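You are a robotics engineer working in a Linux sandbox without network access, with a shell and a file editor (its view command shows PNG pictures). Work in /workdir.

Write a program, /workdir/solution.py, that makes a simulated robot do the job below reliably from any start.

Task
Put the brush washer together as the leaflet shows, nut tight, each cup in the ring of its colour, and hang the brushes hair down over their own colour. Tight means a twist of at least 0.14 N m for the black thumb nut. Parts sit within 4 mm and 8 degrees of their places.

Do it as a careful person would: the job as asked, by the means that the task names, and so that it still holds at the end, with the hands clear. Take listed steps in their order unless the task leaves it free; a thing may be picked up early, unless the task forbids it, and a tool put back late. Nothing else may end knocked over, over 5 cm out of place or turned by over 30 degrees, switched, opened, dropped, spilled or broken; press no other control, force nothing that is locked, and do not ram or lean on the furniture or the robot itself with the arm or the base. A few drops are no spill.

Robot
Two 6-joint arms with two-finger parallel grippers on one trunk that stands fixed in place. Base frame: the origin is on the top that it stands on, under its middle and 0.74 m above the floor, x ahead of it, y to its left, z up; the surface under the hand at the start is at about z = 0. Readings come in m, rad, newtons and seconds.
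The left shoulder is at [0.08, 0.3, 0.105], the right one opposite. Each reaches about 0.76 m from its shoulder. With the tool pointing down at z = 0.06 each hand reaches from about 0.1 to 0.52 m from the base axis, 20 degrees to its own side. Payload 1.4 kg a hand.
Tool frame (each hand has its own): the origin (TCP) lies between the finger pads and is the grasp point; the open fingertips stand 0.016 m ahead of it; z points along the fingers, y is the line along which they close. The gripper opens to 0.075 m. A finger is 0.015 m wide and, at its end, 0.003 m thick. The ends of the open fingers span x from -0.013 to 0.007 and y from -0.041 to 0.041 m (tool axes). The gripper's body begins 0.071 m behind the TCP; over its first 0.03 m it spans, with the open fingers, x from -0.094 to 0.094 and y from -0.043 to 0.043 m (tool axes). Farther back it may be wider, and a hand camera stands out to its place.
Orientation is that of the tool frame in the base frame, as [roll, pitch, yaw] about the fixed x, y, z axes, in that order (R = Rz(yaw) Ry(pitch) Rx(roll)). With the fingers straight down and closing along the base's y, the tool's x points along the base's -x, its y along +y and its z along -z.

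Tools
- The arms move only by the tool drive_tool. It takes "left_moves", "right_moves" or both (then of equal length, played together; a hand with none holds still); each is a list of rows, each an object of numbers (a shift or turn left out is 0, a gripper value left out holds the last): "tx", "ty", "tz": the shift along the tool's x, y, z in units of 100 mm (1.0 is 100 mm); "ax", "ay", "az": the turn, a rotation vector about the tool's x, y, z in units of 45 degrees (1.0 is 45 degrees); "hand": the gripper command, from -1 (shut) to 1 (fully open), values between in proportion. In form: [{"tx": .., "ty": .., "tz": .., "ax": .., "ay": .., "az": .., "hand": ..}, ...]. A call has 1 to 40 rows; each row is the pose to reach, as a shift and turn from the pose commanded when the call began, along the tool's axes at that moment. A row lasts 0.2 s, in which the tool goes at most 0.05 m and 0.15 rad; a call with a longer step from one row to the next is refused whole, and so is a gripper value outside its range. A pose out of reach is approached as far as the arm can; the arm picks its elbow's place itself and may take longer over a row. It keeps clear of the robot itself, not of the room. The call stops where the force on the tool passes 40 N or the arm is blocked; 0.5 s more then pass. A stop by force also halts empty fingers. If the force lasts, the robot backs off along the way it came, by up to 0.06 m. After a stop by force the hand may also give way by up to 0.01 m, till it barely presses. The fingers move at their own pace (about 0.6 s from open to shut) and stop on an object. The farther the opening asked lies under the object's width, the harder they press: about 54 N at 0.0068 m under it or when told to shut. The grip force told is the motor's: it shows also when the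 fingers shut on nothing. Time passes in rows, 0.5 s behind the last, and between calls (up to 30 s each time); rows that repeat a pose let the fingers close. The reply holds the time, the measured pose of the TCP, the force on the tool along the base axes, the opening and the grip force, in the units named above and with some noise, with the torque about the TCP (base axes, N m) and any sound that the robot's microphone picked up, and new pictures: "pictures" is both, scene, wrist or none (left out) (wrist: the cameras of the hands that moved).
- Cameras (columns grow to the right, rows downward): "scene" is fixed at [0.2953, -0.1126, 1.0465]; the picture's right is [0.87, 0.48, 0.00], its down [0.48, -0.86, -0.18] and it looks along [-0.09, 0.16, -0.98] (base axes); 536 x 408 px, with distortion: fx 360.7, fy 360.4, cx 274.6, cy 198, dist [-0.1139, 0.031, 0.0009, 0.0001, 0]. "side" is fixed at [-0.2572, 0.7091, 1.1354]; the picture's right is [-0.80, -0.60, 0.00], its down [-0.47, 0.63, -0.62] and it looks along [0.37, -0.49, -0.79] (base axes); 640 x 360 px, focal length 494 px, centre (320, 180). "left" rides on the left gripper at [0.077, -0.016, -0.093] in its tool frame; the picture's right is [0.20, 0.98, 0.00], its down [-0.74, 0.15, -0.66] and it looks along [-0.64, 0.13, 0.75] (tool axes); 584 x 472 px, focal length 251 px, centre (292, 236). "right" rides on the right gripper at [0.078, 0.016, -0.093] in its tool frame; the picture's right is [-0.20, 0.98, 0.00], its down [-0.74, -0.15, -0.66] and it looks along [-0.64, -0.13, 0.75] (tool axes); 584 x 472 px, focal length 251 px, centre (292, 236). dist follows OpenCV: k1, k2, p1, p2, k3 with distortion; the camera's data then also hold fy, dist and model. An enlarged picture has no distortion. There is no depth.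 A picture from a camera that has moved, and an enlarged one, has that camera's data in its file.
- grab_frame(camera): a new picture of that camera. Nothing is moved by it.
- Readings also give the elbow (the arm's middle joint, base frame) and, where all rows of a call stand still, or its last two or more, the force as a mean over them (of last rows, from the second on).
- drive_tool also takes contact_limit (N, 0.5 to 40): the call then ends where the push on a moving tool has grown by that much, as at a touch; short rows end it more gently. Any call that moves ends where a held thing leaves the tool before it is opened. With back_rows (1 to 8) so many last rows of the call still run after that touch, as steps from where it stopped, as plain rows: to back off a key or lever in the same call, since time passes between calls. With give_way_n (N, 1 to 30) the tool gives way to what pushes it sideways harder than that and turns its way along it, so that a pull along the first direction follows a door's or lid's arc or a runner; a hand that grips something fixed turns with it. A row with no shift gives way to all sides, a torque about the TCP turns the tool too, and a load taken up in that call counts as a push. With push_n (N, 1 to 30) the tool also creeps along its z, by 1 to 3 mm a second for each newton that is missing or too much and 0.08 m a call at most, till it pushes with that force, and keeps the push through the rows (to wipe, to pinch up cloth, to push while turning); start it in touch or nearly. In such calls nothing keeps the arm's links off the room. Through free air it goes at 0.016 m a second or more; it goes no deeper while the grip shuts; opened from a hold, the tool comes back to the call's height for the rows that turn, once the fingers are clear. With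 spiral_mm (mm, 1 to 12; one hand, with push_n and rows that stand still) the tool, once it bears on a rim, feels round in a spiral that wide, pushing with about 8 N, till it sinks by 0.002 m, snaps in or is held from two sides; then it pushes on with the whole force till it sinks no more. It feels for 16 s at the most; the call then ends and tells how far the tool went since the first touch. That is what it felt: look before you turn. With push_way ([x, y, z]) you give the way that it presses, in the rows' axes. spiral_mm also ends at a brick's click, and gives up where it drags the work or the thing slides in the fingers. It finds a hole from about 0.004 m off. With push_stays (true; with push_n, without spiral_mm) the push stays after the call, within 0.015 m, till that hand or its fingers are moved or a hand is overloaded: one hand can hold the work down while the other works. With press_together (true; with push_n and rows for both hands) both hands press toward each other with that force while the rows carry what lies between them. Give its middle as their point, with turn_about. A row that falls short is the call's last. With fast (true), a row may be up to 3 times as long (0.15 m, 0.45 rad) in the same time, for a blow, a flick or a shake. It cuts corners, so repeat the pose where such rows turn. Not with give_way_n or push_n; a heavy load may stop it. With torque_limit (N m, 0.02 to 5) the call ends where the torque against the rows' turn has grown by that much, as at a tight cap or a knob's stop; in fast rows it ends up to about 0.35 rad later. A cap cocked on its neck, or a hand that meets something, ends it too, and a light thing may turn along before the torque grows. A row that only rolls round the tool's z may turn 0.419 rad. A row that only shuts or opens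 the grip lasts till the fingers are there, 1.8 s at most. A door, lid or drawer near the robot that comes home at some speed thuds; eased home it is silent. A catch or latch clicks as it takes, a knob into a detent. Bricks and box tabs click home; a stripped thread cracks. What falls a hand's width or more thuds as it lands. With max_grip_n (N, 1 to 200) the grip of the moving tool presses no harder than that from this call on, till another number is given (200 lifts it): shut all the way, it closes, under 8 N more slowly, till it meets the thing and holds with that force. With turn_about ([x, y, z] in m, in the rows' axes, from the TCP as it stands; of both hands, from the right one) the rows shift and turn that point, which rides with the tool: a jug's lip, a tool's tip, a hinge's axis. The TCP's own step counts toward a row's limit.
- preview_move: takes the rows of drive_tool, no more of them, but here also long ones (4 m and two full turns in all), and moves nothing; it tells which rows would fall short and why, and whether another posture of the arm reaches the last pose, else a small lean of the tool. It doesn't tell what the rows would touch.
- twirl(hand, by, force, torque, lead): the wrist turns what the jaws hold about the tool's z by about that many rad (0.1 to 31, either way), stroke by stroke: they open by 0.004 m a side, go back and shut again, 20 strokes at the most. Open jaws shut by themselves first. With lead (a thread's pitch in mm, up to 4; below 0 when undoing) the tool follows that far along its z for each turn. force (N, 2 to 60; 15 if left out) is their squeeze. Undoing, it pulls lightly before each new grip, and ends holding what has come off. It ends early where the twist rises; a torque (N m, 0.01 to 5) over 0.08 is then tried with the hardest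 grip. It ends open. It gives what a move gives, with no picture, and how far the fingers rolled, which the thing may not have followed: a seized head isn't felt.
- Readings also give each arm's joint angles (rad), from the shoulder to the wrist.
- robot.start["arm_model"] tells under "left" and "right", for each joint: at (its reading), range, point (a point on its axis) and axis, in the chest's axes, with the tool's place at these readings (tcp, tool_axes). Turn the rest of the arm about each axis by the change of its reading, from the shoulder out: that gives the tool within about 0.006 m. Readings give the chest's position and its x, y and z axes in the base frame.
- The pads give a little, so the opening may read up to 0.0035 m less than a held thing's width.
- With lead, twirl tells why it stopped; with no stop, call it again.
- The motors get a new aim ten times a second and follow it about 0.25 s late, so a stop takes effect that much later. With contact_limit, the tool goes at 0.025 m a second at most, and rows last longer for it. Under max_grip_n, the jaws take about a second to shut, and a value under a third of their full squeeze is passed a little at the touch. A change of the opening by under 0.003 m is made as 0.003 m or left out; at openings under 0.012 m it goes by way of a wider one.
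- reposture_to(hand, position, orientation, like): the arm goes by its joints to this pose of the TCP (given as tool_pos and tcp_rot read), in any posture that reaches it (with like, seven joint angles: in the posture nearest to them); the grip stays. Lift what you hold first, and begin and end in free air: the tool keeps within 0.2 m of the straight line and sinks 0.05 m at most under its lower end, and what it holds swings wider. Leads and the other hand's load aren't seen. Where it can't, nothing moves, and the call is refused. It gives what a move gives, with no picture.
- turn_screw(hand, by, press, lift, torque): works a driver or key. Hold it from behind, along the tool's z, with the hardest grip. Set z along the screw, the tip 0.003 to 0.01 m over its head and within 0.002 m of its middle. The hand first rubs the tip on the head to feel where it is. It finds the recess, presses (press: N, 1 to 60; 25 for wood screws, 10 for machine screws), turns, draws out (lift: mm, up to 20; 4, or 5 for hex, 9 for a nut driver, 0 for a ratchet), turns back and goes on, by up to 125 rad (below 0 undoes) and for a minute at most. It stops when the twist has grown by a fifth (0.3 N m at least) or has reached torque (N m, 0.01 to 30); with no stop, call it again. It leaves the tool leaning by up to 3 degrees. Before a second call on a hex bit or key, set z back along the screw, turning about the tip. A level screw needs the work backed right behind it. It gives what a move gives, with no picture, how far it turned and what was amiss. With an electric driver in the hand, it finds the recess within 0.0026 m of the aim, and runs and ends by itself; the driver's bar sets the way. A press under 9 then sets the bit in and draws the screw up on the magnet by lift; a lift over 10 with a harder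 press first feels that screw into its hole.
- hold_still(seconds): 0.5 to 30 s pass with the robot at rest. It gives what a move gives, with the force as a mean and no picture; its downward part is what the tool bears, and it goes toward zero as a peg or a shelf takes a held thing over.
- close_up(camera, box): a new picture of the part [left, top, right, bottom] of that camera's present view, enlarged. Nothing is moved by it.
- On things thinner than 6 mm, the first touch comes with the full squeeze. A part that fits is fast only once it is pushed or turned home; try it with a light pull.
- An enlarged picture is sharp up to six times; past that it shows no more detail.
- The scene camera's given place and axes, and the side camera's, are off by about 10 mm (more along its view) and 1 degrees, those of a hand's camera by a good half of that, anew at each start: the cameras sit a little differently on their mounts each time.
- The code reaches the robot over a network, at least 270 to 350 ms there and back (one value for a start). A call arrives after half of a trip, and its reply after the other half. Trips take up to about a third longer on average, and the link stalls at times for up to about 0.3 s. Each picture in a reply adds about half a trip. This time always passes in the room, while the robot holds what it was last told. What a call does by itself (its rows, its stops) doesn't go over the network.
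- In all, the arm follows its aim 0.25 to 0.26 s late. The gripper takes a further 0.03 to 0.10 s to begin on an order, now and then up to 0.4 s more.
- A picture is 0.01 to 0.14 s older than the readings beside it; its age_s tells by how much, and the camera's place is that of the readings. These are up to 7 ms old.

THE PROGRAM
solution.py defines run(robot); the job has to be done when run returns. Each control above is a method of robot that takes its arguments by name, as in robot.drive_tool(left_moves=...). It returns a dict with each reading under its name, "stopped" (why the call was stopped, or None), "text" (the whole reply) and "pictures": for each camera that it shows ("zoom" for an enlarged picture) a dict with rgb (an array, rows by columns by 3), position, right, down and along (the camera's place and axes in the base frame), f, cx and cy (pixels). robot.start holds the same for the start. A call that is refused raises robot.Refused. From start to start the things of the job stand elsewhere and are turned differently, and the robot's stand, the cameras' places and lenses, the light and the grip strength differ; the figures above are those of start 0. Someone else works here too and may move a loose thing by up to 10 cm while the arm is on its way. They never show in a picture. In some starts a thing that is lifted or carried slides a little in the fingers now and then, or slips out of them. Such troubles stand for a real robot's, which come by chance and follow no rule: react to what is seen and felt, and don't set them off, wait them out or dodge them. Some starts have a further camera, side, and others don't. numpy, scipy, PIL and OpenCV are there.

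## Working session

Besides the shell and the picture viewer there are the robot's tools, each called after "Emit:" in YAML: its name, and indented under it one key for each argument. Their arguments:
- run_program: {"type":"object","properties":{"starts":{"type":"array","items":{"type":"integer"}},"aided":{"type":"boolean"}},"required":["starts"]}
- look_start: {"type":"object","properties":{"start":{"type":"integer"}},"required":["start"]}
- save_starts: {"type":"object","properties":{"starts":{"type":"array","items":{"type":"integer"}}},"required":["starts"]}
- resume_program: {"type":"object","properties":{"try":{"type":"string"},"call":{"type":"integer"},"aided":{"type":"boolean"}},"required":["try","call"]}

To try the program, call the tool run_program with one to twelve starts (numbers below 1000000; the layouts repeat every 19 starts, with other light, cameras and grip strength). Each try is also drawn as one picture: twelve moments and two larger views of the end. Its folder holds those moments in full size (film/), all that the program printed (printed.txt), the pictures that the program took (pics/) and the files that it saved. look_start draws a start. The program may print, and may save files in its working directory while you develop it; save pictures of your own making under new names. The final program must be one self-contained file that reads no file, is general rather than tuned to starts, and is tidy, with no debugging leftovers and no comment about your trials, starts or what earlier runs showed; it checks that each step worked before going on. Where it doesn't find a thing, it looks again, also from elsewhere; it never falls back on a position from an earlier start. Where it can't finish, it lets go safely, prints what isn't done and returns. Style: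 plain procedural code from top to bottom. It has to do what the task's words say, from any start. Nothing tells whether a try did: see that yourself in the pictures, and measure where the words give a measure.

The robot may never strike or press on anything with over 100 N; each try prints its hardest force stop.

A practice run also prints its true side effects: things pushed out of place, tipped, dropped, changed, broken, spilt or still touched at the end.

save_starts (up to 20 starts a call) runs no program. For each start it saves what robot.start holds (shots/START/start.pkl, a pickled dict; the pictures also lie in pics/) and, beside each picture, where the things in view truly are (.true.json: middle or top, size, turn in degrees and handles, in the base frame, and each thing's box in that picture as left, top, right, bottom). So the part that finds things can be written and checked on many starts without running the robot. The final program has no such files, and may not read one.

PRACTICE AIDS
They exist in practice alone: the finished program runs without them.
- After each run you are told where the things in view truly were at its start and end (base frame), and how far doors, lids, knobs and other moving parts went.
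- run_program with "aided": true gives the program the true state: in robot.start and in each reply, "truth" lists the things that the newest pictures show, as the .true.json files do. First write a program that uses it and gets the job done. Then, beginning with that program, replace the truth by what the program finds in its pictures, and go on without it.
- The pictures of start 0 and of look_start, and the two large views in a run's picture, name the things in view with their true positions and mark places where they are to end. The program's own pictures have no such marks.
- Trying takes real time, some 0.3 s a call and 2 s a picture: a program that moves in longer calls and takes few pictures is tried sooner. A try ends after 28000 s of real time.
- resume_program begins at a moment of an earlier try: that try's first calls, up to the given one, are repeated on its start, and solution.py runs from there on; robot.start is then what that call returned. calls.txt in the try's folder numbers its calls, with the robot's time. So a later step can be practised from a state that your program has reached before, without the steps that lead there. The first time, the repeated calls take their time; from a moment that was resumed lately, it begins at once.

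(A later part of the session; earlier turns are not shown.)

Emit:
run_program:
  starts: [166,167,168,169,170,171,172,173,174,175,176,184]
  aided: true

```text
start 166: the program ran to its end; ended at 1504 s after 663 calls; force stops 0; side effects: none; picture: runs/041_start166/film.png
truly, at the start (base frame, m): brush washer base middle [0.322, 0.105, 0.018], turned -86.0 degrees; blue rinsing cup middle [0.346, -0.076, 0.023], turned 77.0 degrees; rinsing grid middle [0.249, -0.171, 0.027], turned 22.0 degrees; blue ringed brush middle [0.269, 0.31, 0.022], turned -90.0 degrees; blue ringed brush middle [0.27, 0.403, 0.022], turned -90.0 degrees; red rinsing cup middle [0.47, -0.128, 0.023], turned -83.0 degrees; rinsing grid middle [0.458, -0.266, 0.027], turned -91.0 degrees; red ringed brush middle [0.269, 0.248, 0.022], turned -90.0 degrees; red ringed brush middle [0.27, 0.372, 0.022], turned -90.0 degrees; yellow rinsing cup middle [0.138, 0.023, 0.023], turned -124.0 degrees; rinsing grid middle [0.399, -0.155, 0.027], turned 86.0 degrees; yellow ringed brush middle [0.269, 0.279, 0.022], turned -90.0 degrees; yellow ringed brush middle [0.27, 0.341, 0.022], turned -90.0 degrees; hexagonal post middle [0.486, 0.068, 0.008], turned 100.0 degrees; three-armed hanger middle [0.527, 0.355, 0.01], turned 130.0 degrees; black thumb nut middle [0.242, -0.08, 0.008], turned 77.0 degrees
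truly, at the end (base frame, m): brush washer base middle [0.322, 0.105, 0.018], turned -86.0 degrees; blue rinsing cup middle [0.374, 0.108, 0.035], turned -7.0 degrees; rinsing grid middle [0.294, 0.147, 0.043], turned 27.0 degrees; blue ringed brush middle [0.375, 0.093, 0.129], turned -147.0 degrees; blue ringed brush middle [0.373, 0.123, 0.129], turned 6.0 degrees; red rinsing cup middle [0.293, 0.148, 0.035], turned 8.0 degrees; rinsing grid middle [0.375, 0.109, 0.043], turned -40.0 degrees; red ringed brush middle [0.305, 0.157, 0.129], turned 2.0 degrees; red ringed brush middle [0.28, 0.14, 0.129], turned 98.0 degrees; yellow rinsing cup middle [0.299, 0.059, 0.035], turned 1.0 degrees; rinsing grid middle [0.298, 0.059, 0.043], turned 76.0 degrees; yellow ringed brush middle [0.284, 0.066, 0.129], turned 104.0 degrees; yellow ringed brush middle [0.312, 0.052, 0.129], turned 149.0 degrees; hexagonal post middle [0.322, 0.105, 0.075], turned 34.0 degrees; three-armed hanger middle [0.319, 0.101, 0.116], turned 153.0 degrees; black thumb nut middle [0.322, 0.105, 0.134], turned 142.0 degrees
Trying to fit in the first yellow brush: the fingers met something on their way down to the first yellow brush.
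All done.

start 167: the program ran to its end; ended at 1566 s after 704 calls; force stops 0; side effects: none; picture: runs/041_start167/film.png
truly, at the start (base frame, m): brush washer base middle [0.32, 0.102, 0.018], turned -90.0 degrees; blue rinsing cup middle [0.472, -0.133, 0.023], turned 0.0 degrees; rinsing grid middle [0.193, -0.166, 0.027], turned 179.0 degrees; blue ringed brush middle [0.384, 0.3, 0.022], turned -96.0 degrees; blue ringed brush middle [0.394, 0.392, 0.022], turned -96.0 degrees; red rinsing cup middle [0.139, 0.105, 0.023], turned 65.0 degrees; rinsing grid middle [0.454, -0.224, 0.027], turned 57.0 degrees; red ringed brush middle [0.378, 0.238, 0.022], turned -96.0 degrees; red ringed brush middle [0.39, 0.361, 0.022], turned -96.0 degrees; yellow rinsing cup middle [0.211, -0.045, 0.023], turned 71.0 degrees; rinsing grid middle [0.341, -0.077, 0.027], turned -171.0 degrees; yellow ringed brush middle [0.381, 0.269, 0.022], turned -96.0 degrees; yellow ringed brush middle [0.387, 0.33, 0.022], turned -96.0 degrees; hexagonal post middle [0.485, 0.051, 0.008], turned 79.0 degrees; three-armed hanger middle [0.577, 0.361, 0.01], turned -78.0 degrees; black thumb nut middle [0.442, -0.062, 0.008], turned 35.0 degrees
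truly, at the end (base frame, m): brush washer base middle [0.281, 0.137, 0.018], turned -90.0 degrees; blue rinsing cup middle [0.334, 0.137, 0.035], turned 68.0 degrees; rinsing grid middle [0.255, 0.091, 0.043], turned 148.0 degrees; blue ringed brush middle [0.333, 0.152, 0.129], turned 9.0 degrees; blue ringed brush middle [0.333, 0.122, 0.129], turned -2.0 degrees; red rinsing cup middle [0.256, 0.182, 0.035], turned 19.0 degrees; rinsing grid middle [0.335, 0.136, 0.043], turned 55.0 degrees; red ringed brush middle [0.268, 0.19, 0.129], turned 9.0 degrees; red ringed brush middle [0.241, 0.175, 0.129], turned 16.0 degrees; yellow rinsing cup middle [0.254, 0.092, 0.035], turned 160.0 degrees; rinsing grid middle [0.255, 0.181, 0.043], turned 173.0 degrees; yellow ringed brush middle [0.268, 0.086, 0.129], turned 98.0 degrees; yellow ringed brush middle [0.242, 0.1, 0.129], turned 90.0 degrees; hexagonal post middle [0.281, 0.137, 0.075], turned 30.0 degrees; three-armed hanger middle [0.285, 0.137, 0.116], turned -90.0 degrees; black thumb nut middle [0.281, 0.137, 0.134], turned -28.0 degrees
Trying to calibrate the right arm: the views of the base do not agree.
Trying to fit in the blue cup: the blue cup has slipped out of the fingers.
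Trying to fit in the post: the post has slipped out of the fingers.
Trying to fit in the post: the post has slipped out of the fingers.
All done.

start 168: the program ran to its end; ended at 1515 s after 701 calls; force stops 0; side effects: none; picture: runs/041_start168/film.png
truly, at the start (base frame, m): brush washer base middle [0.341, 0.089, 0.018], turned -93.0 degrees; blue rinsing cup middle [0.157, -0.049, 0.023], turned 3.0 degrees; rinsing grid middle [0.264, -0.058, 0.027], turned 61.0 degrees; blue ringed brush middle [0.233, 0.307, 0.022], turned -78.0 degrees; blue ringed brush middle [0.214, 0.398, 0.022], turned -78.0 degrees; red rinsing cup middle [0.376, -0.061, 0.023], turned -162.0 degrees; rinsing grid middle [0.249, -0.166, 0.027], turned 133.0 degrees; red ringed brush middle [0.245, 0.247, 0.022], turned -78.0 degrees; red ringed brush middle [0.22, 0.368, 0.022], turned -78.0 degrees; yellow rinsing cup middle [0.156, 0.068, 0.023], turned 104.0 degrees; rinsing grid middle [0.493, 0.031, 0.027], turned -151.0 degrees; yellow ringed brush middle [0.239, 0.277, 0.022], turned -78.0 degrees; yellow ringed brush middle [0.226, 0.338, 0.022], turned -78.0 degrees; hexagonal post middle [0.49, 0.142, 0.008], turned 78.0 degrees; three-armed hanger middle [0.458, 0.383, 0.01], turned -16.0 degrees; black thumb nut middle [0.466, -0.068, 0.008], turned 19.0 degrees
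truly, at the end (base frame, m): brush washer base middle [0.341, 0.089, 0.018], turned -93.0 degrees; blue rinsing cup middle [0.393, 0.086, 0.035], turned 17.0 degrees; rinsing grid middle [0.318, 0.134, 0.043], turned 38.0 degrees; blue ringed brush middle [0.393, 0.071, 0.129], turned 26.0 degrees; blue ringed brush middle [0.393, 0.1, 0.129], turned -30.0 degrees; red rinsing cup middle [0.317, 0.134, 0.035], turned -179.0 degrees; rinsing grid middle [0.394, 0.086, 0.043], turned -139.0 degrees; red ringed brush middle [0.305, 0.13, 0.129], turned 101.0 degrees; red ringed brush middle [0.331, 0.142, 0.129], turned -33.0 degrees; yellow rinsing cup middle [0.313, 0.045, 0.035], turned 179.0 degrees; rinsing grid middle [0.313, 0.045, 0.043], turned -107.0 degrees; yellow ringed brush middle [0.299, 0.055, 0.129], turned 102.0 degrees; yellow ringed brush middle [0.325, 0.037, 0.129], turned -159.0 degrees; hexagonal post middle [0.341, 0.089, 0.075], turned -93.0 degrees; three-armed hanger middle [0.345, 0.089, 0.116], turned -94.0 degrees; black thumb nut middle [0.341, 0.089, 0.134], turned 16.0 degrees
Trying to fit in the grid for the red cup: the grid for the red cup is not where it was.
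All done.

start 169: the program ran to its end; ended at 1511 s after 688 calls; force stops 0; side effects: none; picture: runs/041_start169/film.png
truly, at the start (base frame, m): brush washer base middle [0.341, 0.095, 0.018], turned -85.0 degrees; blue rinsing cup middle [0.388, -0.063, 0.023], turned -76.0 degrees; rinsing grid middle [0.163, -0.177, 0.027], turned 151.0 degrees; blue ringed brush middle [0.293, 0.304, 0.022], turned -91.0 degrees; blue ringed brush middle [0.294, 0.397, 0.022], turned -91.0 degrees; red rinsing cup middle [0.479, -0.061, 0.023], turned -65.0 degrees; rinsing grid middle [0.233, -0.087, 0.027], turned -31.0 degrees; red ringed brush middle [0.292, 0.242, 0.022], turned -91.0 degrees; red ringed brush middle [0.293, 0.366, 0.022], turned -91.0 degrees; yellow rinsing cup middle [0.15, 0.002, 0.023], turned 61.0 degrees; rinsing grid middle [0.326, -0.147, 0.027], turned -165.0 degrees; yellow ringed brush middle [0.292, 0.273, 0.022], turned -91.0 degrees; yellow ringed brush middle [0.293, 0.335, 0.022], turned -91.0 degrees; hexagonal post middle [0.471, 0.16, 0.008], turned 86.0 degrees; three-armed hanger middle [0.525, 0.36, 0.01], turned -33.0 degrees; black thumb nut middle [0.486, -0.184, 0.008], turned -162.0 degrees
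truly, at the end (base frame, m): brush washer base middle [0.341, 0.095, 0.018], turned -85.0 degrees; blue rinsing cup middle [0.393, 0.1, 0.035], turned -86.0 degrees; rinsing grid middle [0.319, 0.049, 0.043], turned 81.0 degrees; blue ringed brush middle [0.392, 0.113, 0.129], turned 3.0 degrees; blue ringed brush middle [0.394, 0.083, 0.129], turned 123.0 degrees; red rinsing cup middle [0.312, 0.137, 0.035], turned -49.0 degrees; rinsing grid middle [0.312, 0.137, 0.043], turned -25.0 degrees; red ringed brush middle [0.325, 0.147, 0.129], turned 3.0 degrees; red ringed brush middle [0.3, 0.131, 0.129], turned 114.0 degrees; yellow rinsing cup middle [0.319, 0.048, 0.035], turned 97.0 degrees; rinsing grid middle [0.393, 0.102, 0.043], turned -86.0 degrees; yellow ringed brush middle [0.331, 0.042, 0.129], turned 102.0 degrees; yellow ringed brush middle [0.304, 0.056, 0.129], turned 105.0 degrees; hexagonal post middle [0.341, 0.095, 0.075], turned 34.0 degrees; three-armed hanger middle [0.346, 0.096, 0.116], turned -87.0 degrees; black thumb nut middle [0.341, 0.095, 0.134], turned -115.0 degrees
Trying to fit in the post: the post is far from its seat.
All done.

start 170: the program ran to its end; ended at 1331 s after 642 calls; force stops 0; side effects: none; picture: runs/041_start170/film.png
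truly, at the start (base frame, m): brush washer base middle [0.337, 0.199, 0.018], turned -88.0 degrees; blue rinsing cup middle [0.364, 0.013, 0.023], turned -172.0 degrees; rinsing grid middle [0.128, 0.044, 0.027], turned -117.0 degrees; blue ringed brush middle [0.205, 0.413, 0.022], turned -94.0 degrees; blue ringed brush middle [0.211, 0.505, 0.022], turned -94.0 degrees; red rinsing cup middle [0.485, 0.108, 0.023], turned 153.0 degrees; rinsing grid middle [0.26, -0.073, 0.027], turned -92.0 degrees; red ringed brush middle [0.2, 0.351, 0.022], turned -94.0 degrees; red ringed brush middle [0.209, 0.475, 0.022], turned -94.0 degrees; yellow rinsing cup middle [0.215, 0.042, 0.023], turned 8.0 degrees; rinsing grid middle [0.467, -0.023, 0.027], turned 163.0 degrees; yellow ringed brush middle [0.203, 0.382, 0.022], turned -94.0 degrees; yellow ringed brush middle [0.207, 0.444, 0.022], turned -94.0 degrees; hexagonal post middle [0.486, 0.23, 0.008], turned 70.0 degrees; three-armed hanger middle [0.446, 0.392, 0.01], turned 76.0 degrees; black thumb nut middle [0.191, 0.216, 0.008], turned 114.0 degrees
truly, at the end (base frame, m): brush washer base middle [0.337, 0.199, 0.018], turned -88.0 degrees; blue rinsing cup middle [0.389, 0.201, 0.035], turned -125.0 degrees; rinsing grid middle [0.313, 0.151, 0.043], turned 34.0 degrees; blue ringed brush middle [0.391, 0.189, 0.129], turned 124.0 degrees; blue ringed brush middle [0.388, 0.218, 0.129], turned 33.0 degrees; red rinsing cup middle [0.31, 0.244, 0.035], turned 124.0 degrees; rinsing grid middle [0.31, 0.244, 0.043], turned -105.0 degrees; red ringed brush middle [0.32, 0.25, 0.129], turned 8.0 degrees; red ringed brush middle [0.296, 0.233, 0.129], turned 122.0 degrees; yellow rinsing cup middle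 [0.313, 0.152, 0.035], turned 86.0 degrees; rinsing grid middle [0.39, 0.201, 0.043], turned 120.0 degrees; yellow ringed brush middle [0.329, 0.145, 0.129], turned 98.0 degrees; yellow ringed brush middle [0.302, 0.158, 0.129], turned 111.0 degrees; hexagonal post middle [0.337, 0.199, 0.075], turned -88.0 degrees; three-armed hanger middle [0.335, 0.203, 0.116], turned 35.0 degrees; black thumb nut middle [0.337, 0.199, 0.134], turned -166.0 degrees
All done.

start 171: the program ran to its end; ended at 1355 s after 646 calls; force stops 0; side effects: none; picture: runs/041_start171/film.png
truly, at the start (base frame, m): brush washer base middle [0.306, 0.1, 0.018], turned -93.0 degrees; blue rinsing cup middle [0.41, -0.17, 0.023], turned 78.0 degrees; rinsing grid middle [0.192, -0.039, 0.027], turned -84.0 degrees; blue ringed brush middle [0.305, 0.317, 0.022], turned -83.0 degrees; blue ringed brush middle [0.293, 0.409, 0.022], turned -83.0 degrees; red rinsing cup middle [0.474, -0.075, 0.023], turned -148.0 degrees; rinsing grid middle [0.289, -0.131, 0.027], turned 5.0 degrees; red ringed brush middle [0.312, 0.255, 0.022], turned -83.0 degrees; red ringed brush middle [0.297, 0.378, 0.022], turned -83.0 degrees; yellow rinsing cup middle [0.153, -0.136, 0.023], turned 59.0 degrees; rinsing grid middle [0.487, -0.177, 0.027], turned 164.0 degrees; yellow ringed brush middle [0.308, 0.286, 0.022], turned -83.0 degrees; yellow ringed brush middle [0.301, 0.348, 0.022], turned -83.0 degrees; hexagonal post middle [0.447, 0.224, 0.008], turned 84.0 degrees; three-armed hanger middle [0.501, 0.397, 0.01], turned -130.0 degrees; black thumb nut middle [0.144, 0.182, 0.008], turned -5.0 degrees
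truly, at the end (base frame, m): brush washer base middle [0.306, 0.1, 0.018], turned -94.0 degrees; blue rinsing cup middle [0.359, 0.097, 0.035], turned 150.0 degrees; rinsing grid middle [0.283, 0.146, 0.043], turned -41.0 degrees; blue ringed brush middle [0.357, 0.08, 0.129], turned -5.0 degrees; blue ringed brush middle [0.358, 0.109, 0.129], turned -6.0 degrees; red rinsing cup middle [0.282, 0.146, 0.035], turned -77.0 degrees; rinsing grid middle [0.359, 0.098, 0.043], turned 92.0 degrees; red ringed brush middle [0.271, 0.141, 0.129], turned 83.0 degrees; red ringed brush middle [0.298, 0.153, 0.129], turned -8.0 degrees; yellow rinsing cup middle [0.278, 0.057, 0.035], turned -20.0 degrees; rinsing grid middle [0.277, 0.058, 0.043], turned -125.0 degrees; yellow ringed brush middle [0.263, 0.067, 0.129], turned 96.0 degrees; yellow ringed brush middle [0.287, 0.049, 0.129], turned 100.0 degrees; hexagonal post middle [0.306, 0.1, 0.075], turned 27.0 degrees; three-armed hanger middle [0.303, 0.096, 0.116], turned 144.0 degrees; black thumb nut middle [0.306, 0.1, 0.134], turned 69.0 degrees
All done.

start 172: the program ran to its end; ended at 1365 s after 608 calls; force stops 0; side effects: none; picture: runs/041_start172/film.png
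truly, at the start (base frame, m): brush washer base middle [0.29, 0.099, 0.018], turned -94.0 degrees; blue rinsing cup middle [0.316, -0.062, 0.023], turned -96.0 degrees; rinsing grid middle [0.104, -0.088, 0.027], turned -24.0 degrees; blue ringed brush middle [0.309, 0.304, 0.022], turned -99.0 degrees; blue ringed brush middle [0.323, 0.396, 0.022], turned -99.0 degrees; red rinsing cup middle [0.393, -0.068, 0.023], turned -90.0 degrees; rinsing grid middle [0.232, -0.087, 0.027], turned 57.0 degrees; red ringed brush middle [0.299, 0.243, 0.022], turned -99.0 degrees; red ringed brush middle [0.318, 0.366, 0.022], turned -99.0 degrees; yellow rinsing cup middle [0.102, 0.072, 0.023], turned -96.0 degrees; rinsing grid middle [0.4, -0.187, 0.027], turned -147.0 degrees; yellow ringed brush middle [0.304, 0.274, 0.022], turned -99.0 degrees; yellow ringed brush middle [0.313, 0.335, 0.022], turned -99.0 degrees; hexagonal post middle [0.427, 0.115, 0.008], turned 91.0 degrees; three-armed hanger middle [0.503, 0.334, 0.01], turned 95.0 degrees; black thumb nut middle [0.444, 0.009, 0.008], turned -129.0 degrees
truly, at the end (base frame, m): brush washer base middle [0.29, 0.099, 0.018], turned -94.0 degrees; blue rinsing cup middle [0.342, 0.096, 0.035], turned -85.0 degrees; rinsing grid middle [0.261, 0.057, 0.043], turned 62.0 degrees; blue ringed brush middle [0.343, 0.112, 0.129], turned -8.0 degrees; blue ringed brush middle [0.341, 0.082, 0.129], turned 116.0 degrees; red rinsing cup middle [0.267, 0.146, 0.035], turned -34.0 degrees; rinsing grid middle [0.266, 0.145, 0.043], turned 112.0 degrees; red ringed brush middle [0.28, 0.152, 0.129], turned 4.0 degrees; red ringed brush middle [0.253, 0.139, 0.129], turned 96.0 degrees; yellow rinsing cup middle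 [0.261, 0.055, 0.035], turned -71.0 degrees; rinsing grid middle [0.342, 0.097, 0.043], turned -137.0 degrees; yellow ringed brush middle [0.274, 0.047, 0.129], turned 94.0 degrees; yellow ringed brush middle [0.25, 0.064, 0.129], turned 86.0 degrees; hexagonal post middle [0.29, 0.099, 0.075], turned -94.0 degrees; three-armed hanger middle [0.288, 0.103, 0.116], turned 27.0 degrees; black thumb nut middle [0.29, 0.099, 0.134], turned 138.0 degrees
All done.

start 173: the program ran to its end; ended at 1563 s after 707 calls; force stops 0; side effects: none; picture: runs/041_start173/film.png
truly, at the start (base frame, m): brush washer base middle [0.331, 0.112, 0.018], turned -91.0 degrees; blue rinsing cup middle [0.09, 0.039, 0.023], turned -96.0 degrees; rinsing grid middle [0.208, -0.177, 0.027], turned 0.0 degrees; blue ringed brush middle [0.215, 0.317, 0.022], turned -89.0 degrees; blue ringed brush middle [0.214, 0.41, 0.022], turned -89.0 degrees; red rinsing cup middle [0.391, -0.074, 0.023], turned -22.0 degrees; rinsing grid middle [0.283, -0.078, 0.027], turned -179.0 degrees; red ringed brush middle [0.216, 0.255, 0.022], turned -89.0 degrees; red ringed brush middle [0.214, 0.379, 0.022], turned -89.0 degrees; yellow rinsing cup middle [0.195, -0.034, 0.023], turned -111.0 degrees; rinsing grid middle [0.475, -0.129, 0.027], turned 77.0 degrees; yellow ringed brush middle [0.216, 0.286, 0.022], turned -89.0 degrees; yellow ringed brush middle [0.215, 0.348, 0.022], turned -89.0 degrees; hexagonal post middle [0.482, 0.143, 0.008], turned 99.0 degrees; three-armed hanger middle [0.522, 0.389, 0.01], turned 167.0 degrees; black thumb nut middle [0.326, -0.145, 0.008], turned -120.0 degrees
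truly, at the end (base frame, m): brush washer base middle [0.331, 0.112, 0.018], turned -91.0 degrees; blue rinsing cup middle [0.383, 0.111, 0.035], turned 127.0 degrees; rinsing grid middle [0.306, 0.155, 0.043], turned 29.0 degrees; blue ringed brush middle [0.383, 0.095, 0.129], turned -150.0 degrees; blue ringed brush middle [0.383, 0.125, 0.129], turned 2.0 degrees; red rinsing cup middle [0.305, 0.156, 0.035], turned -39.0 degrees; rinsing grid middle [0.383, 0.11, 0.043], turned 135.0 degrees; red ringed brush middle [0.319, 0.164, 0.129], turned 29.0 degrees; red ringed brush middle [0.293, 0.149, 0.129], turned 88.0 degrees; yellow rinsing cup middle [0.304, 0.068, 0.035], turned 128.0 degrees; rinsing grid middle [0.305, 0.066, 0.043], turned 152.0 degrees; yellow ringed brush middle [0.318, 0.059, 0.129], turned 150.0 degrees; yellow ringed brush middle [0.292, 0.075, 0.129], turned 69.0 degrees; hexagonal post middle [0.331, 0.111, 0.075], turned 30.0 degrees; three-armed hanger middle [0.329, 0.116, 0.116], turned 29.0 degrees; black thumb nut middle [0.331, 0.112, 0.134], turned -162.0 degrees
Trying to fit in the hanger: the fingers have not got the hanger.
Trying to fit in the hanger: the hanger is not where it was.
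All done.

start 174: the program ran to its end; ended at 1378 s after 618 calls; force stops 0; side effects: none; picture: runs/041_start174/film.png
truly, at the start (base frame, m): brush washer base middle [0.325, 0.2, 0.018], turned -90.0 degrees; blue rinsing cup middle [0.335, 0.007, 0.023], turned -45.0 degrees; rinsing grid middle [0.196, -0.101, 0.027], turned 55.0 degrees; blue ringed brush middle [0.292, 0.417, 0.022], turned -104.0 degrees; blue ringed brush middle [0.314, 0.507, 0.022], turned -104.0 degrees; red rinsing cup middle [0.082, 0.076, 0.023], turned -160.0 degrees; rinsing grid middle [0.34, -0.088, 0.027], turned -90.0 degrees; red ringed brush middle [0.277, 0.357, 0.022], turned -104.0 degrees; red ringed brush middle [0.307, 0.477, 0.022], turned -104.0 degrees; yellow rinsing cup middle [0.171, 0.151, 0.023], turned -113.0 degrees; rinsing grid middle [0.429, 0.031, 0.027], turned 51.0 degrees; yellow ringed brush middle [0.285, 0.387, 0.022], turned -104.0 degrees; yellow ringed brush middle [0.3, 0.447, 0.022], turned -104.0 degrees; hexagonal post middle [0.453, 0.267, 0.008], turned 87.0 degrees; three-armed hanger middle [0.535, 0.46, 0.01], turned 9.0 degrees; black thumb nut middle [0.447, -0.098, 0.008], turned -37.0 degrees
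truly, at the end (base frame, m): brush washer base middle [0.325, 0.2, 0.018], turned -90.0 degrees; blue rinsing cup middle [0.377, 0.2, 0.035], turned 105.0 degrees; rinsing grid middle [0.299, 0.245, 0.043], turned 115.0 degrees; blue ringed brush middle [0.377, 0.214, 0.129], turned 34.0 degrees; blue ringed brush middle [0.376, 0.184, 0.129], turned 22.0 degrees; red rinsing cup middle [0.299, 0.244, 0.035], turned 110.0 degrees; rinsing grid middle [0.299, 0.157, 0.043], turned 16.0 degrees; red ringed brush middle [0.313, 0.252, 0.129], turned 29.0 degrees; red ringed brush middle [0.286, 0.238, 0.129], turned 122.0 degrees; yellow rinsing cup middle [0.299, 0.156, 0.035], turned -114.0 degrees; rinsing grid middle [0.377, 0.198, 0.043], turned -38.0 degrees; yellow ringed brush middle [0.286, 0.163, 0.129], turned 110.0 degrees; yellow ringed brush middle [0.311, 0.148, 0.129], turned 107.0 degrees; hexagonal post middle [0.325, 0.2, 0.075], turned 30.0 degrees; three-armed hanger middle [0.33, 0.2, 0.116], turned -90.0 degrees; black thumb nut middle [0.325, 0.2, 0.134], turned -68.0 degrees
All done.

start 175: the program ran to its end; ended at 1521 s after 688 calls; force stops 0; side effects: none; picture: runs/041_start175/film.png
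truly, at the start (base frame, m): brush washer base middle [0.281, 0.055, 0.018], turned -95.0 degrees; blue rinsing cup middle [0.113, 0.013, 0.023], turned 81.0 degrees; rinsing grid middle [0.436, -0.271, 0.027], turned -43.0 degrees; blue ringed brush middle [0.232, 0.265, 0.022], turned -79.0 degrees; blue ringed brush middle [0.213, 0.356, 0.022], turned -79.0 degrees; red rinsing cup middle [0.369, -0.177, 0.023], turned -93.0 degrees; rinsing grid middle [0.281, -0.134, 0.027], turned 133.0 degrees; red ringed brush middle [0.244, 0.204, 0.022], turned -79.0 degrees; red ringed brush middle [0.22, 0.326, 0.022], turned -79.0 degrees; yellow rinsing cup middle [0.074, -0.085, 0.023], turned 157.0 degrees; rinsing grid middle [0.141, -0.232, 0.027], turned -61.0 degrees; yellow ringed brush middle [0.238, 0.234, 0.022], turned -79.0 degrees; yellow ringed brush middle [0.226, 0.295, 0.022], turned -79.0 degrees; hexagonal post middle [0.423, 0.063, 0.008], turned 102.0 degrees; three-armed hanger middle [0.442, 0.334, 0.01], turned -67.0 degrees; black thumb nut middle [0.455, -0.132, 0.008], turned 108.0 degrees
truly, at the end (base frame, m): brush washer base middle [0.281, 0.055, 0.018], turned -95.0 degrees; blue rinsing cup middle [0.332, 0.051, 0.035], turned -175.0 degrees; rinsing grid middle [0.332, 0.052, 0.043], turned 28.0 degrees; blue ringed brush middle [0.335, 0.065, 0.129], turned -8.0 degrees; blue ringed brush middle [0.332, 0.036, 0.129], turned -28.0 degrees; red rinsing cup middle [0.258, 0.102, 0.035], turned -157.0 degrees; rinsing grid middle [0.259, 0.102, 0.043], turned 54.0 degrees; red ringed brush middle [0.273, 0.109, 0.129], turned -7.0 degrees; red ringed brush middle [0.245, 0.096, 0.129], turned 83.0 degrees; yellow rinsing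 cup middle [0.251, 0.013, 0.035], turned -145.0 degrees; rinsing grid middle [0.252, 0.013, 0.043], turned -95.0 degrees; yellow ringed brush middle [0.264, 0.004, 0.129], turned 95.0 degrees; yellow ringed brush middle [0.239, 0.022, 0.129], turned 107.0 degrees; hexagonal post middle [0.281, 0.055, 0.075], turned 85.0 degrees; three-armed hanger middle [0.279, 0.059, 0.116], turned 25.0 degrees; black thumb nut middle [0.281, 0.055, 0.134], turned 101.0 degrees
All done.

start 176: the program ran to its end; ended at 1508 s after 687 calls; force stops 0; side effects: none; picture: runs/041_start176/film.png
truly, at the start (base frame, m): brush washer base middle [0.279, 0.049, 0.018], turned -96.0 degrees; blue rinsing cup middle [0.197, -0.138, 0.023], turned -21.0 degrees; rinsing grid middle [0.133, 0.013, 0.027], turned -16.0 degrees; blue ringed brush middle [0.22, 0.253, 0.022], turned -96.0 degrees; blue ringed brush middle [0.229, 0.346, 0.022], turned -96.0 degrees; red rinsing cup middle [0.373, -0.11, 0.023], turned 16.0 degrees; rinsing grid middle [0.289, -0.116, 0.027], turned 122.0 degrees; red ringed brush middle [0.214, 0.191, 0.022], turned -96.0 degrees; red ringed brush middle [0.226, 0.315, 0.022], turned -96.0 degrees; yellow rinsing cup middle [0.126, 0.11, 0.023], turned 113.0 degrees; rinsing grid middle [0.423, -0.205, 0.027], turned 41.0 degrees; yellow ringed brush middle [0.217, 0.222, 0.022], turned -96.0 degrees; yellow ringed brush middle [0.223, 0.284, 0.022], turned -96.0 degrees; hexagonal post middle [0.43, 0.1, 0.008], turned 101.0 degrees; three-armed hanger middle [0.471, 0.343, 0.01], turned 63.0 degrees; black thumb nut middle [0.515, 0.214, 0.008], turned -105.0 degrees
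truly, at the end (base frame, m): brush washer base middle [0.279, 0.049, 0.018], turned -96.0 degrees; blue rinsing cup middle [0.33, 0.044, 0.035], turned -175.0 degrees; rinsing grid middle [0.249, 0.007, 0.043], turned 83.0 degrees; blue ringed brush middle [0.332, 0.056, 0.129], turned 12.0 degrees; blue ringed brush middle [0.328, 0.027, 0.129], turned -42.0 degrees; red rinsing cup middle [0.258, 0.096, 0.035], turned 40.0 degrees; rinsing grid middle [0.331, 0.044, 0.043], turned -125.0 degrees; red ringed brush middle [0.274, 0.103, 0.129], turned -11.0 degrees; red ringed brush middle [0.245, 0.092, 0.129], turned 170.0 degrees; yellow rinsing cup middle [0.248, 0.008, 0.035], turned -102.0 degrees; rinsing grid middle [0.257, 0.096, 0.043], turned 50.0 degrees; yellow ringed brush middle [0.257, -0.001, 0.129], turned 132.0 degrees; yellow ringed brush middle [0.234, 0.019, 0.129], turned 137.0 degrees; hexagonal post middle [0.279, 0.049, 0.075], turned 83.0 degrees; three-armed hanger middle [0.277, 0.053, 0.116], turned 21.0 degrees; black thumb nut middle [0.279, 0.049, 0.134], turned -156.0 degrees
All done.

start 184: the program ran to its end; ended at 1605 s after 731 calls; force stops 0; side effects: none; picture: runs/041_start184/film.png
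truly, at the start (base frame, m): brush washer base middle [0.283, 0.056, 0.018], turned -86.0 degrees; blue rinsing cup middle [0.099, 0.026, 0.023], turned -92.0 degrees; rinsing grid middle [0.067, -0.106, 0.027], turned -157.0 degrees; blue ringed brush middle [0.229, 0.269, 0.022], turned -79.0 degrees; blue ringed brush middle [0.211, 0.361, 0.022], turned -79.0 degrees; red rinsing cup middle [0.403, -0.107, 0.023], turned 17.0 degrees; rinsing grid middle [0.222, -0.16, 0.027], turned 41.0 degrees; red ringed brush middle [0.241, 0.209, 0.022], turned -79.0 degrees; red ringed brush middle [0.217, 0.33, 0.022], turned -79.0 degrees; yellow rinsing cup middle [0.341, -0.237, 0.023], turned -180.0 degrees; rinsing grid middle [0.403, -0.328, 0.027], turned -102.0 degrees; yellow ringed brush middle [0.235, 0.239, 0.022], turned -79.0 degrees; yellow ringed brush middle [0.223, 0.3, 0.022], turned -79.0 degrees; hexagonal post middle [0.415, 0.023, 0.008], turned 86.0 degrees; three-armed hanger middle [0.44, 0.291, 0.01], turned 172.0 degrees; black thumb nut middle [0.202, -0.074, 0.008], turned 98.0 degrees
truly, at the end (base frame, m): brush washer base middle [0.283, 0.056, 0.018], turned -86.0 degrees; blue rinsing cup middle [0.334, 0.059, 0.035], turned 62.0 degrees; rinsing grid middle [0.26, 0.01, 0.043], turned -153.0 degrees; blue ringed brush middle [0.229, 0.269, 0.022], turned -79.0 degrees; blue ringed brush middle [0.211, 0.361, 0.022], turned -79.0 degrees; red rinsing cup middle [0.254, 0.099, 0.035], turned -160.0 degrees; rinsing grid middle [0.254, 0.099, 0.043], turned -30.0 degrees; red ringed brush middle [0.241, 0.209, 0.022], turned -79.0 degrees; red ringed brush middle [0.217, 0.33, 0.022], turned -79.0 degrees; yellow rinsing cup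 middle [0.26, 0.009, 0.035], turned 123.0 degrees; rinsing grid middle [0.334, 0.06, 0.043], turned 37.0 degrees; yellow ringed brush middle [0.235, 0.239, 0.022], turned -79.0 degrees; yellow ringed brush middle [0.223, 0.3, 0.022], turned -79.0 degrees; hexagonal post middle [0.283, 0.056, 0.075], turned -30.0 degrees; three-armed hanger middle [0.281, 0.06, 0.116], turned 28.0 degrees; black thumb nut middle [0.283, 0.056, 0.134], turned -11.0 degrees
Trying to fit in the post: the post has been moved.
Trying to fit in the hanger: the hanger has been moved.
Trying to fit in the first blue brush: the first blue brush has been moved.
Trying to fit in the first blue brush: the first blue brush is not where it was.
Trying to fit in the first blue brush: the first blue brush is not where it was.
Trying to fit in the first blue brush: the first blue brush is not in its seat.
Trying to fit in the first blue brush: the first blue brush has been moved.
Trying to fit in the first blue brush: the first blue brush is not where it was.
Trying to fit in the first blue brush: the first blue brush is not where it was.
Trying to fit in the first blue brush: the first blue brush is not in its seat.
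Trying to fit in the first blue brush: the first blue brush is not where it was.
Trying to fit in the first blue brush: the first blue brush is not where it was.
Trying to fit in the first blue brush: the first blue brush is not where it was.
Trying to fit in the first blue brush: the first blue brush is not in its seat.
Trying to fit in the first blue brush: the first blue brush is not where it was.
Trying to fit in the first blue brush: the first blue brush has been moved.
Trying to fit in the first blue brush: the first blue brush has been moved.
Trying to fit in the first blue brush: the first blue brush is not in its seat.
Trying to fit in the first blue brush: the first blue brush is not where it was.
Trying to fit in the first blue brush: the first blue brush is not where it was.
Trying to fit in the first blue brush: the first blue brush is not where it was.
Trying to fit in the first blue brush: the first blue brush is not in its seat.
Not done: fit in the first blue brush, fit in the second blue brush, fit in the first red brush, fit in the second red brush, fit in the first yellow brush, fit in the second yellow brush
```

```bash
cd /workdir; R=runs/041_start184; sed -n 1,60p $R/log.txt | cut -c1-230; grep -n "TROUBLE" $R/log.txt | head -8
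```

```text
[13 10s cpu19] survey missing []
[17 36s cpu19] fingers left 0.97 [-6.  -2.1  6.  -0.4  0.1 -0.1]
[20 44s cpu20] solve left 1 0.24 [-0.1  0.1  0.1  1.3  1.6 -0.9] [ 5.1 -2.9  0.7] [ 0.   0.  -0.  -0.1  0.2  0.1] [283.8  49.7]
[23 50s cpu20] solve left 2 0.53 [-0.  -0.3  0.2  2.6  1.5  1.3] [10.1 -4.4 -2.9] [ 0.3  0.8  0.4 -1.8  0.6  0.1] [283.9  53. ]
[24 52s cpu21] route left 13 2
[26 56s cpu21] solve left 3 2.25 [-0.  -0.1 -0.3  3.1  1.1  1.6] [10.  -3.6 -5.7] [-0.2  0.8 -0.9 -2.2  0.4  0.7] [283.1  51.6]
[27 58s cpu21] route left 0 2
[29 65s cpu21] solve left 4 3.08 [-0.1 -0.4  0.4  2.6  1.5  1.3] [10.6 -4.4 -3. ] [-0.6  1.4 -1.5 -0.8 -0.   0.7] [283.4  51.5]
[30 67s cpu21] route left 2 2
[32 71s cpu22] solve left 5 3.95 [-0.1 -0.5 -0.1  3.3  1.6  1.1] [11.8 -4.4 -5.2] [-0.4  1.6 -1.1 -1.  -0.5  0.1] [284.7  52.5]
[39 87s cpu23] fingers right 0.98 [ 4.4  4.3 -8.8 -0.4 -0.5  0.1]
[42 94s cpu24] solve right 1 0.35 [ 0.1  0.2  0.4  2.6 -2.7 -0.6] [10.6  6.4 -0.9] [-0.  -0.   0.   0.1 -0.3 -0.3] [286.7  59.5]
[45 99s cpu24] solve right 2 0.51 [ 0.1  0.1  0.6  3.  -2.2 -2.6] [12.7  7.  -0.6] [-0.2  0.1 -0.  -0.5 -0.8 -0.7] [285.1  57.3]
[48 104s cpu24] solve right 3 1.96 [ 0.1  0.7  1.6  1.7 -2.  -2.8] [11.4  6.5  5. ] [ 0.7  0.5 -1.6 -0.2  0.4 -0.7] [283.   59.8]
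[49 106s cpu24] route right 0 2
[51 110s cpu25] solve right 4 3.04 [ 0.1  0.6  0.6  2.9 -2.  -2.9] [12.   6.5  0.7] [ 0.1  1.2 -1.2 -0.3 -0.1 -0.3] [283.7  58.5]
[52 112s cpu25] route right 6 2
[54 117s cpu25] solve right 5 3.38 [ 0.1  0.6  0.6  2.8 -2.  -2.8] [11.9  6.4  0.4] [ 0.2  1.3 -0.8  0.  -0.2 -0.5] [283.7  58.7]
[57 127s cpu26] MARK fit in the blue cup
[60 135s cpu26] seen blue cup 0.83 moved [ 9.2 -6.9  0.4] [-0.2  0.  -0. ] err[ 0.9  3.6 -0.1] tilt0
[62 137s cpu26] seen blue cup 0.85 moved [ 0.7 -0.1  0.4] [-0.2  0.1 -0. ] err[1.7 3.5 0.4] tilt0
[65 145s cpu27] gripped blue cup right 53.60 [ 1.  -1.2  2.5  0.1  0.5 -0.2] tilt/lean [0.4 0.1]
[67 147s cpu27] held blue cup 1 0.96 [-0.9 -0.2  1.2  0.4  0.7 -0. ] rel[-0.9  0.4  2.2] tilt1 mytilt 0.33
[67 147s cpu27] MARK holding blue cup
[68 149s cpu27] route right 65 2
[70 158s cpu27] seen base 0.89 moved [ 1.7 -1.8  0.3] [0.2 0.1 0.1] err[2.5 0.8 0.3] tilt0
[70 158s cpu27] watcher 28 0.38
[73 167s cpu28] watched 0.87 [-2.6 -5.2 -2.   0.  -0.3 -0. ]
[74 167s cpu28] held blue cup 3 0.76 [-0.1  0.1  0.3  0.4 -0.1  0. ] rel[-0.2  0.5 -1. ] tilt0 mytilt 0.24
[74 167s cpu28] over blue cup [ -1.3  -2.  -14.6  -0.1  -0.2  -0.1]
[78 172s cpu28] seen base 0.88 moved [-0.6  0.   0.4] [ 0.1  0.1 -0.1] err[1.9 0.8 0.6] tilt0
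[79 172s cpu28] watched 0.86 [-2.  -5.1 -2.4 -0.1 -0.5  0.1]
[80 172s cpu29] held blue cup 3 0.75 [-0.  -0.1 -0.1 -0.2  0.1  0. ] rel[ 0.1 -0.3 -0.1] tilt0 mytilt 0.40
[80 172s cpu29] over blue cup [ 0.7 -0.6  1.4 -0.2  0.3  0.2]
[81 176s cpu29] lowered blue cup [ 0.2 -0.5 -0.4] [0.5 1.1 2.6]
[82 178s cpu29] clear right 1.00 65.00 [  4.6  31.6  30.   30.  102.1  46.2  30.   96.6  30.   30.   86.3  47.2]
[84 180s cpu29] seen base 0.96 moved [ 0.3  0.3 -0.7] [-0.2 -0.   0.2] err[ 2.3  1.2 -0.1] tilt0
[85 180s cpu29] watched 0.87 [-2.3 -5.3 -1.6  0.1 -0.4 -0.1]
[85 180s cpu29] checked blue cup 2 0.81 [-0.5 -1.  -0.2  0.4] rel[-0.5  0.3 -0.9] tilt0
[85 180s cpu29] MARK fit in the red cup
[90 194s cpu30] seen red cup 0.94 moved [  4.3 -17.7  -2.1] [ 0.  -0.1  0. ] err[ 0.7 -0.7 -2.6] tilt0
[92 196s cpu30] seen red cup 0.96 moved [ 0.3 -0.6 -0.1] [-0.  -0.1  0. ] err[ 0.9 -1.3 -2.8] tilt0
[95 203s cpu30] gripped red cup right 53.60 [-0.6  0.7  1.1 -0.2 -0.5 -0.3] tilt/lean [0.2 0.2]
[97 205s cpu30] held red cup 1 0.98 [ 1.3 -0.2 -0.3  0.1 -0.1  0. ] rel[-2.5 -1.  -2.2] tilt0 mytilt 0.86
[97 205s cpu30] MARK holding red cup
[98 207s cpu31] route right 95 3
[101 219s cpu31] seen base 0.93 moved [-2.1  1.5 -0.3] [ 0.3 -0.  -0.1] err[ 0.1  2.5 -0.4] tilt0
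[101 219s cpu31] watcher 0 0.00
[101 219s cpu31] watcher 0 0.00
[101 219s cpu31] watcher 0 0.00
[102 219s cpu31] held red cup 2 0.76 [-0.  -0.  -0.1 -0.   0.  -0. ] rel[-0.4  0.1  0.5] tilt1 mytilt 0.34
[102 219s cpu31] over red cup [  1.2   2.4 -14.5   0.1   0.3  -0. ]
[108 226s cpu31] seen base 0.88 moved [ 1.6 -0.8  0.7] [ 0.1 -0.1 -0.1] err[1.7 1.7 0.4] tilt0
[108 226s cpu31] watcher 0 0.00
[108 226s cpu31] watcher 0 0.00
[108 226s cpu31] watcher 0 0.00
[109 226s cpu31] held red cup 2 0.78 [ 0.1  0.  -0.   0.2 -0.2  0. ] rel[ 0.7 -0.1  0.3] tilt1 mytilt 0.22
[109 226s cpu31] over red cup [ 0.5 -1.6  2.7 -0.  -0.2  0.2]
[110 229s cpu31] lowered red cup [ 0.1 -0.7 -0.3] [0.  0.2 0.9]
[111 230s cpu32] clear right 0.70 65.00 [  5.5  32.5  30.   30.  101.4 122.8  30.   97.5  30.   30.   85.5 127.2]
154:[244 482s cpu51] TROUBLE post the post has been moved
188:[283 564s cpu58] TROUBLE hanger the hanger has been moved
268:[418 879s cpu70] TROUBLE first blue brush the first blue brush has been moved
272:[432 903s cpu76] TROUBLE first blue brush the first blue brush is not where it was
275:[438 916s cpu80] TROUBLE first blue brush the first blue brush is not where it was
288:[448 937s cpu82] TROUBLE first blue brush the first blue brush is not in its seat
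294:[514 1125s cpu119] TROUBLE first blue brush the first blue brush has been moved
297:[528 1153s cpu124] TROUBLE first blue brush the first blue brush is not where it was
```

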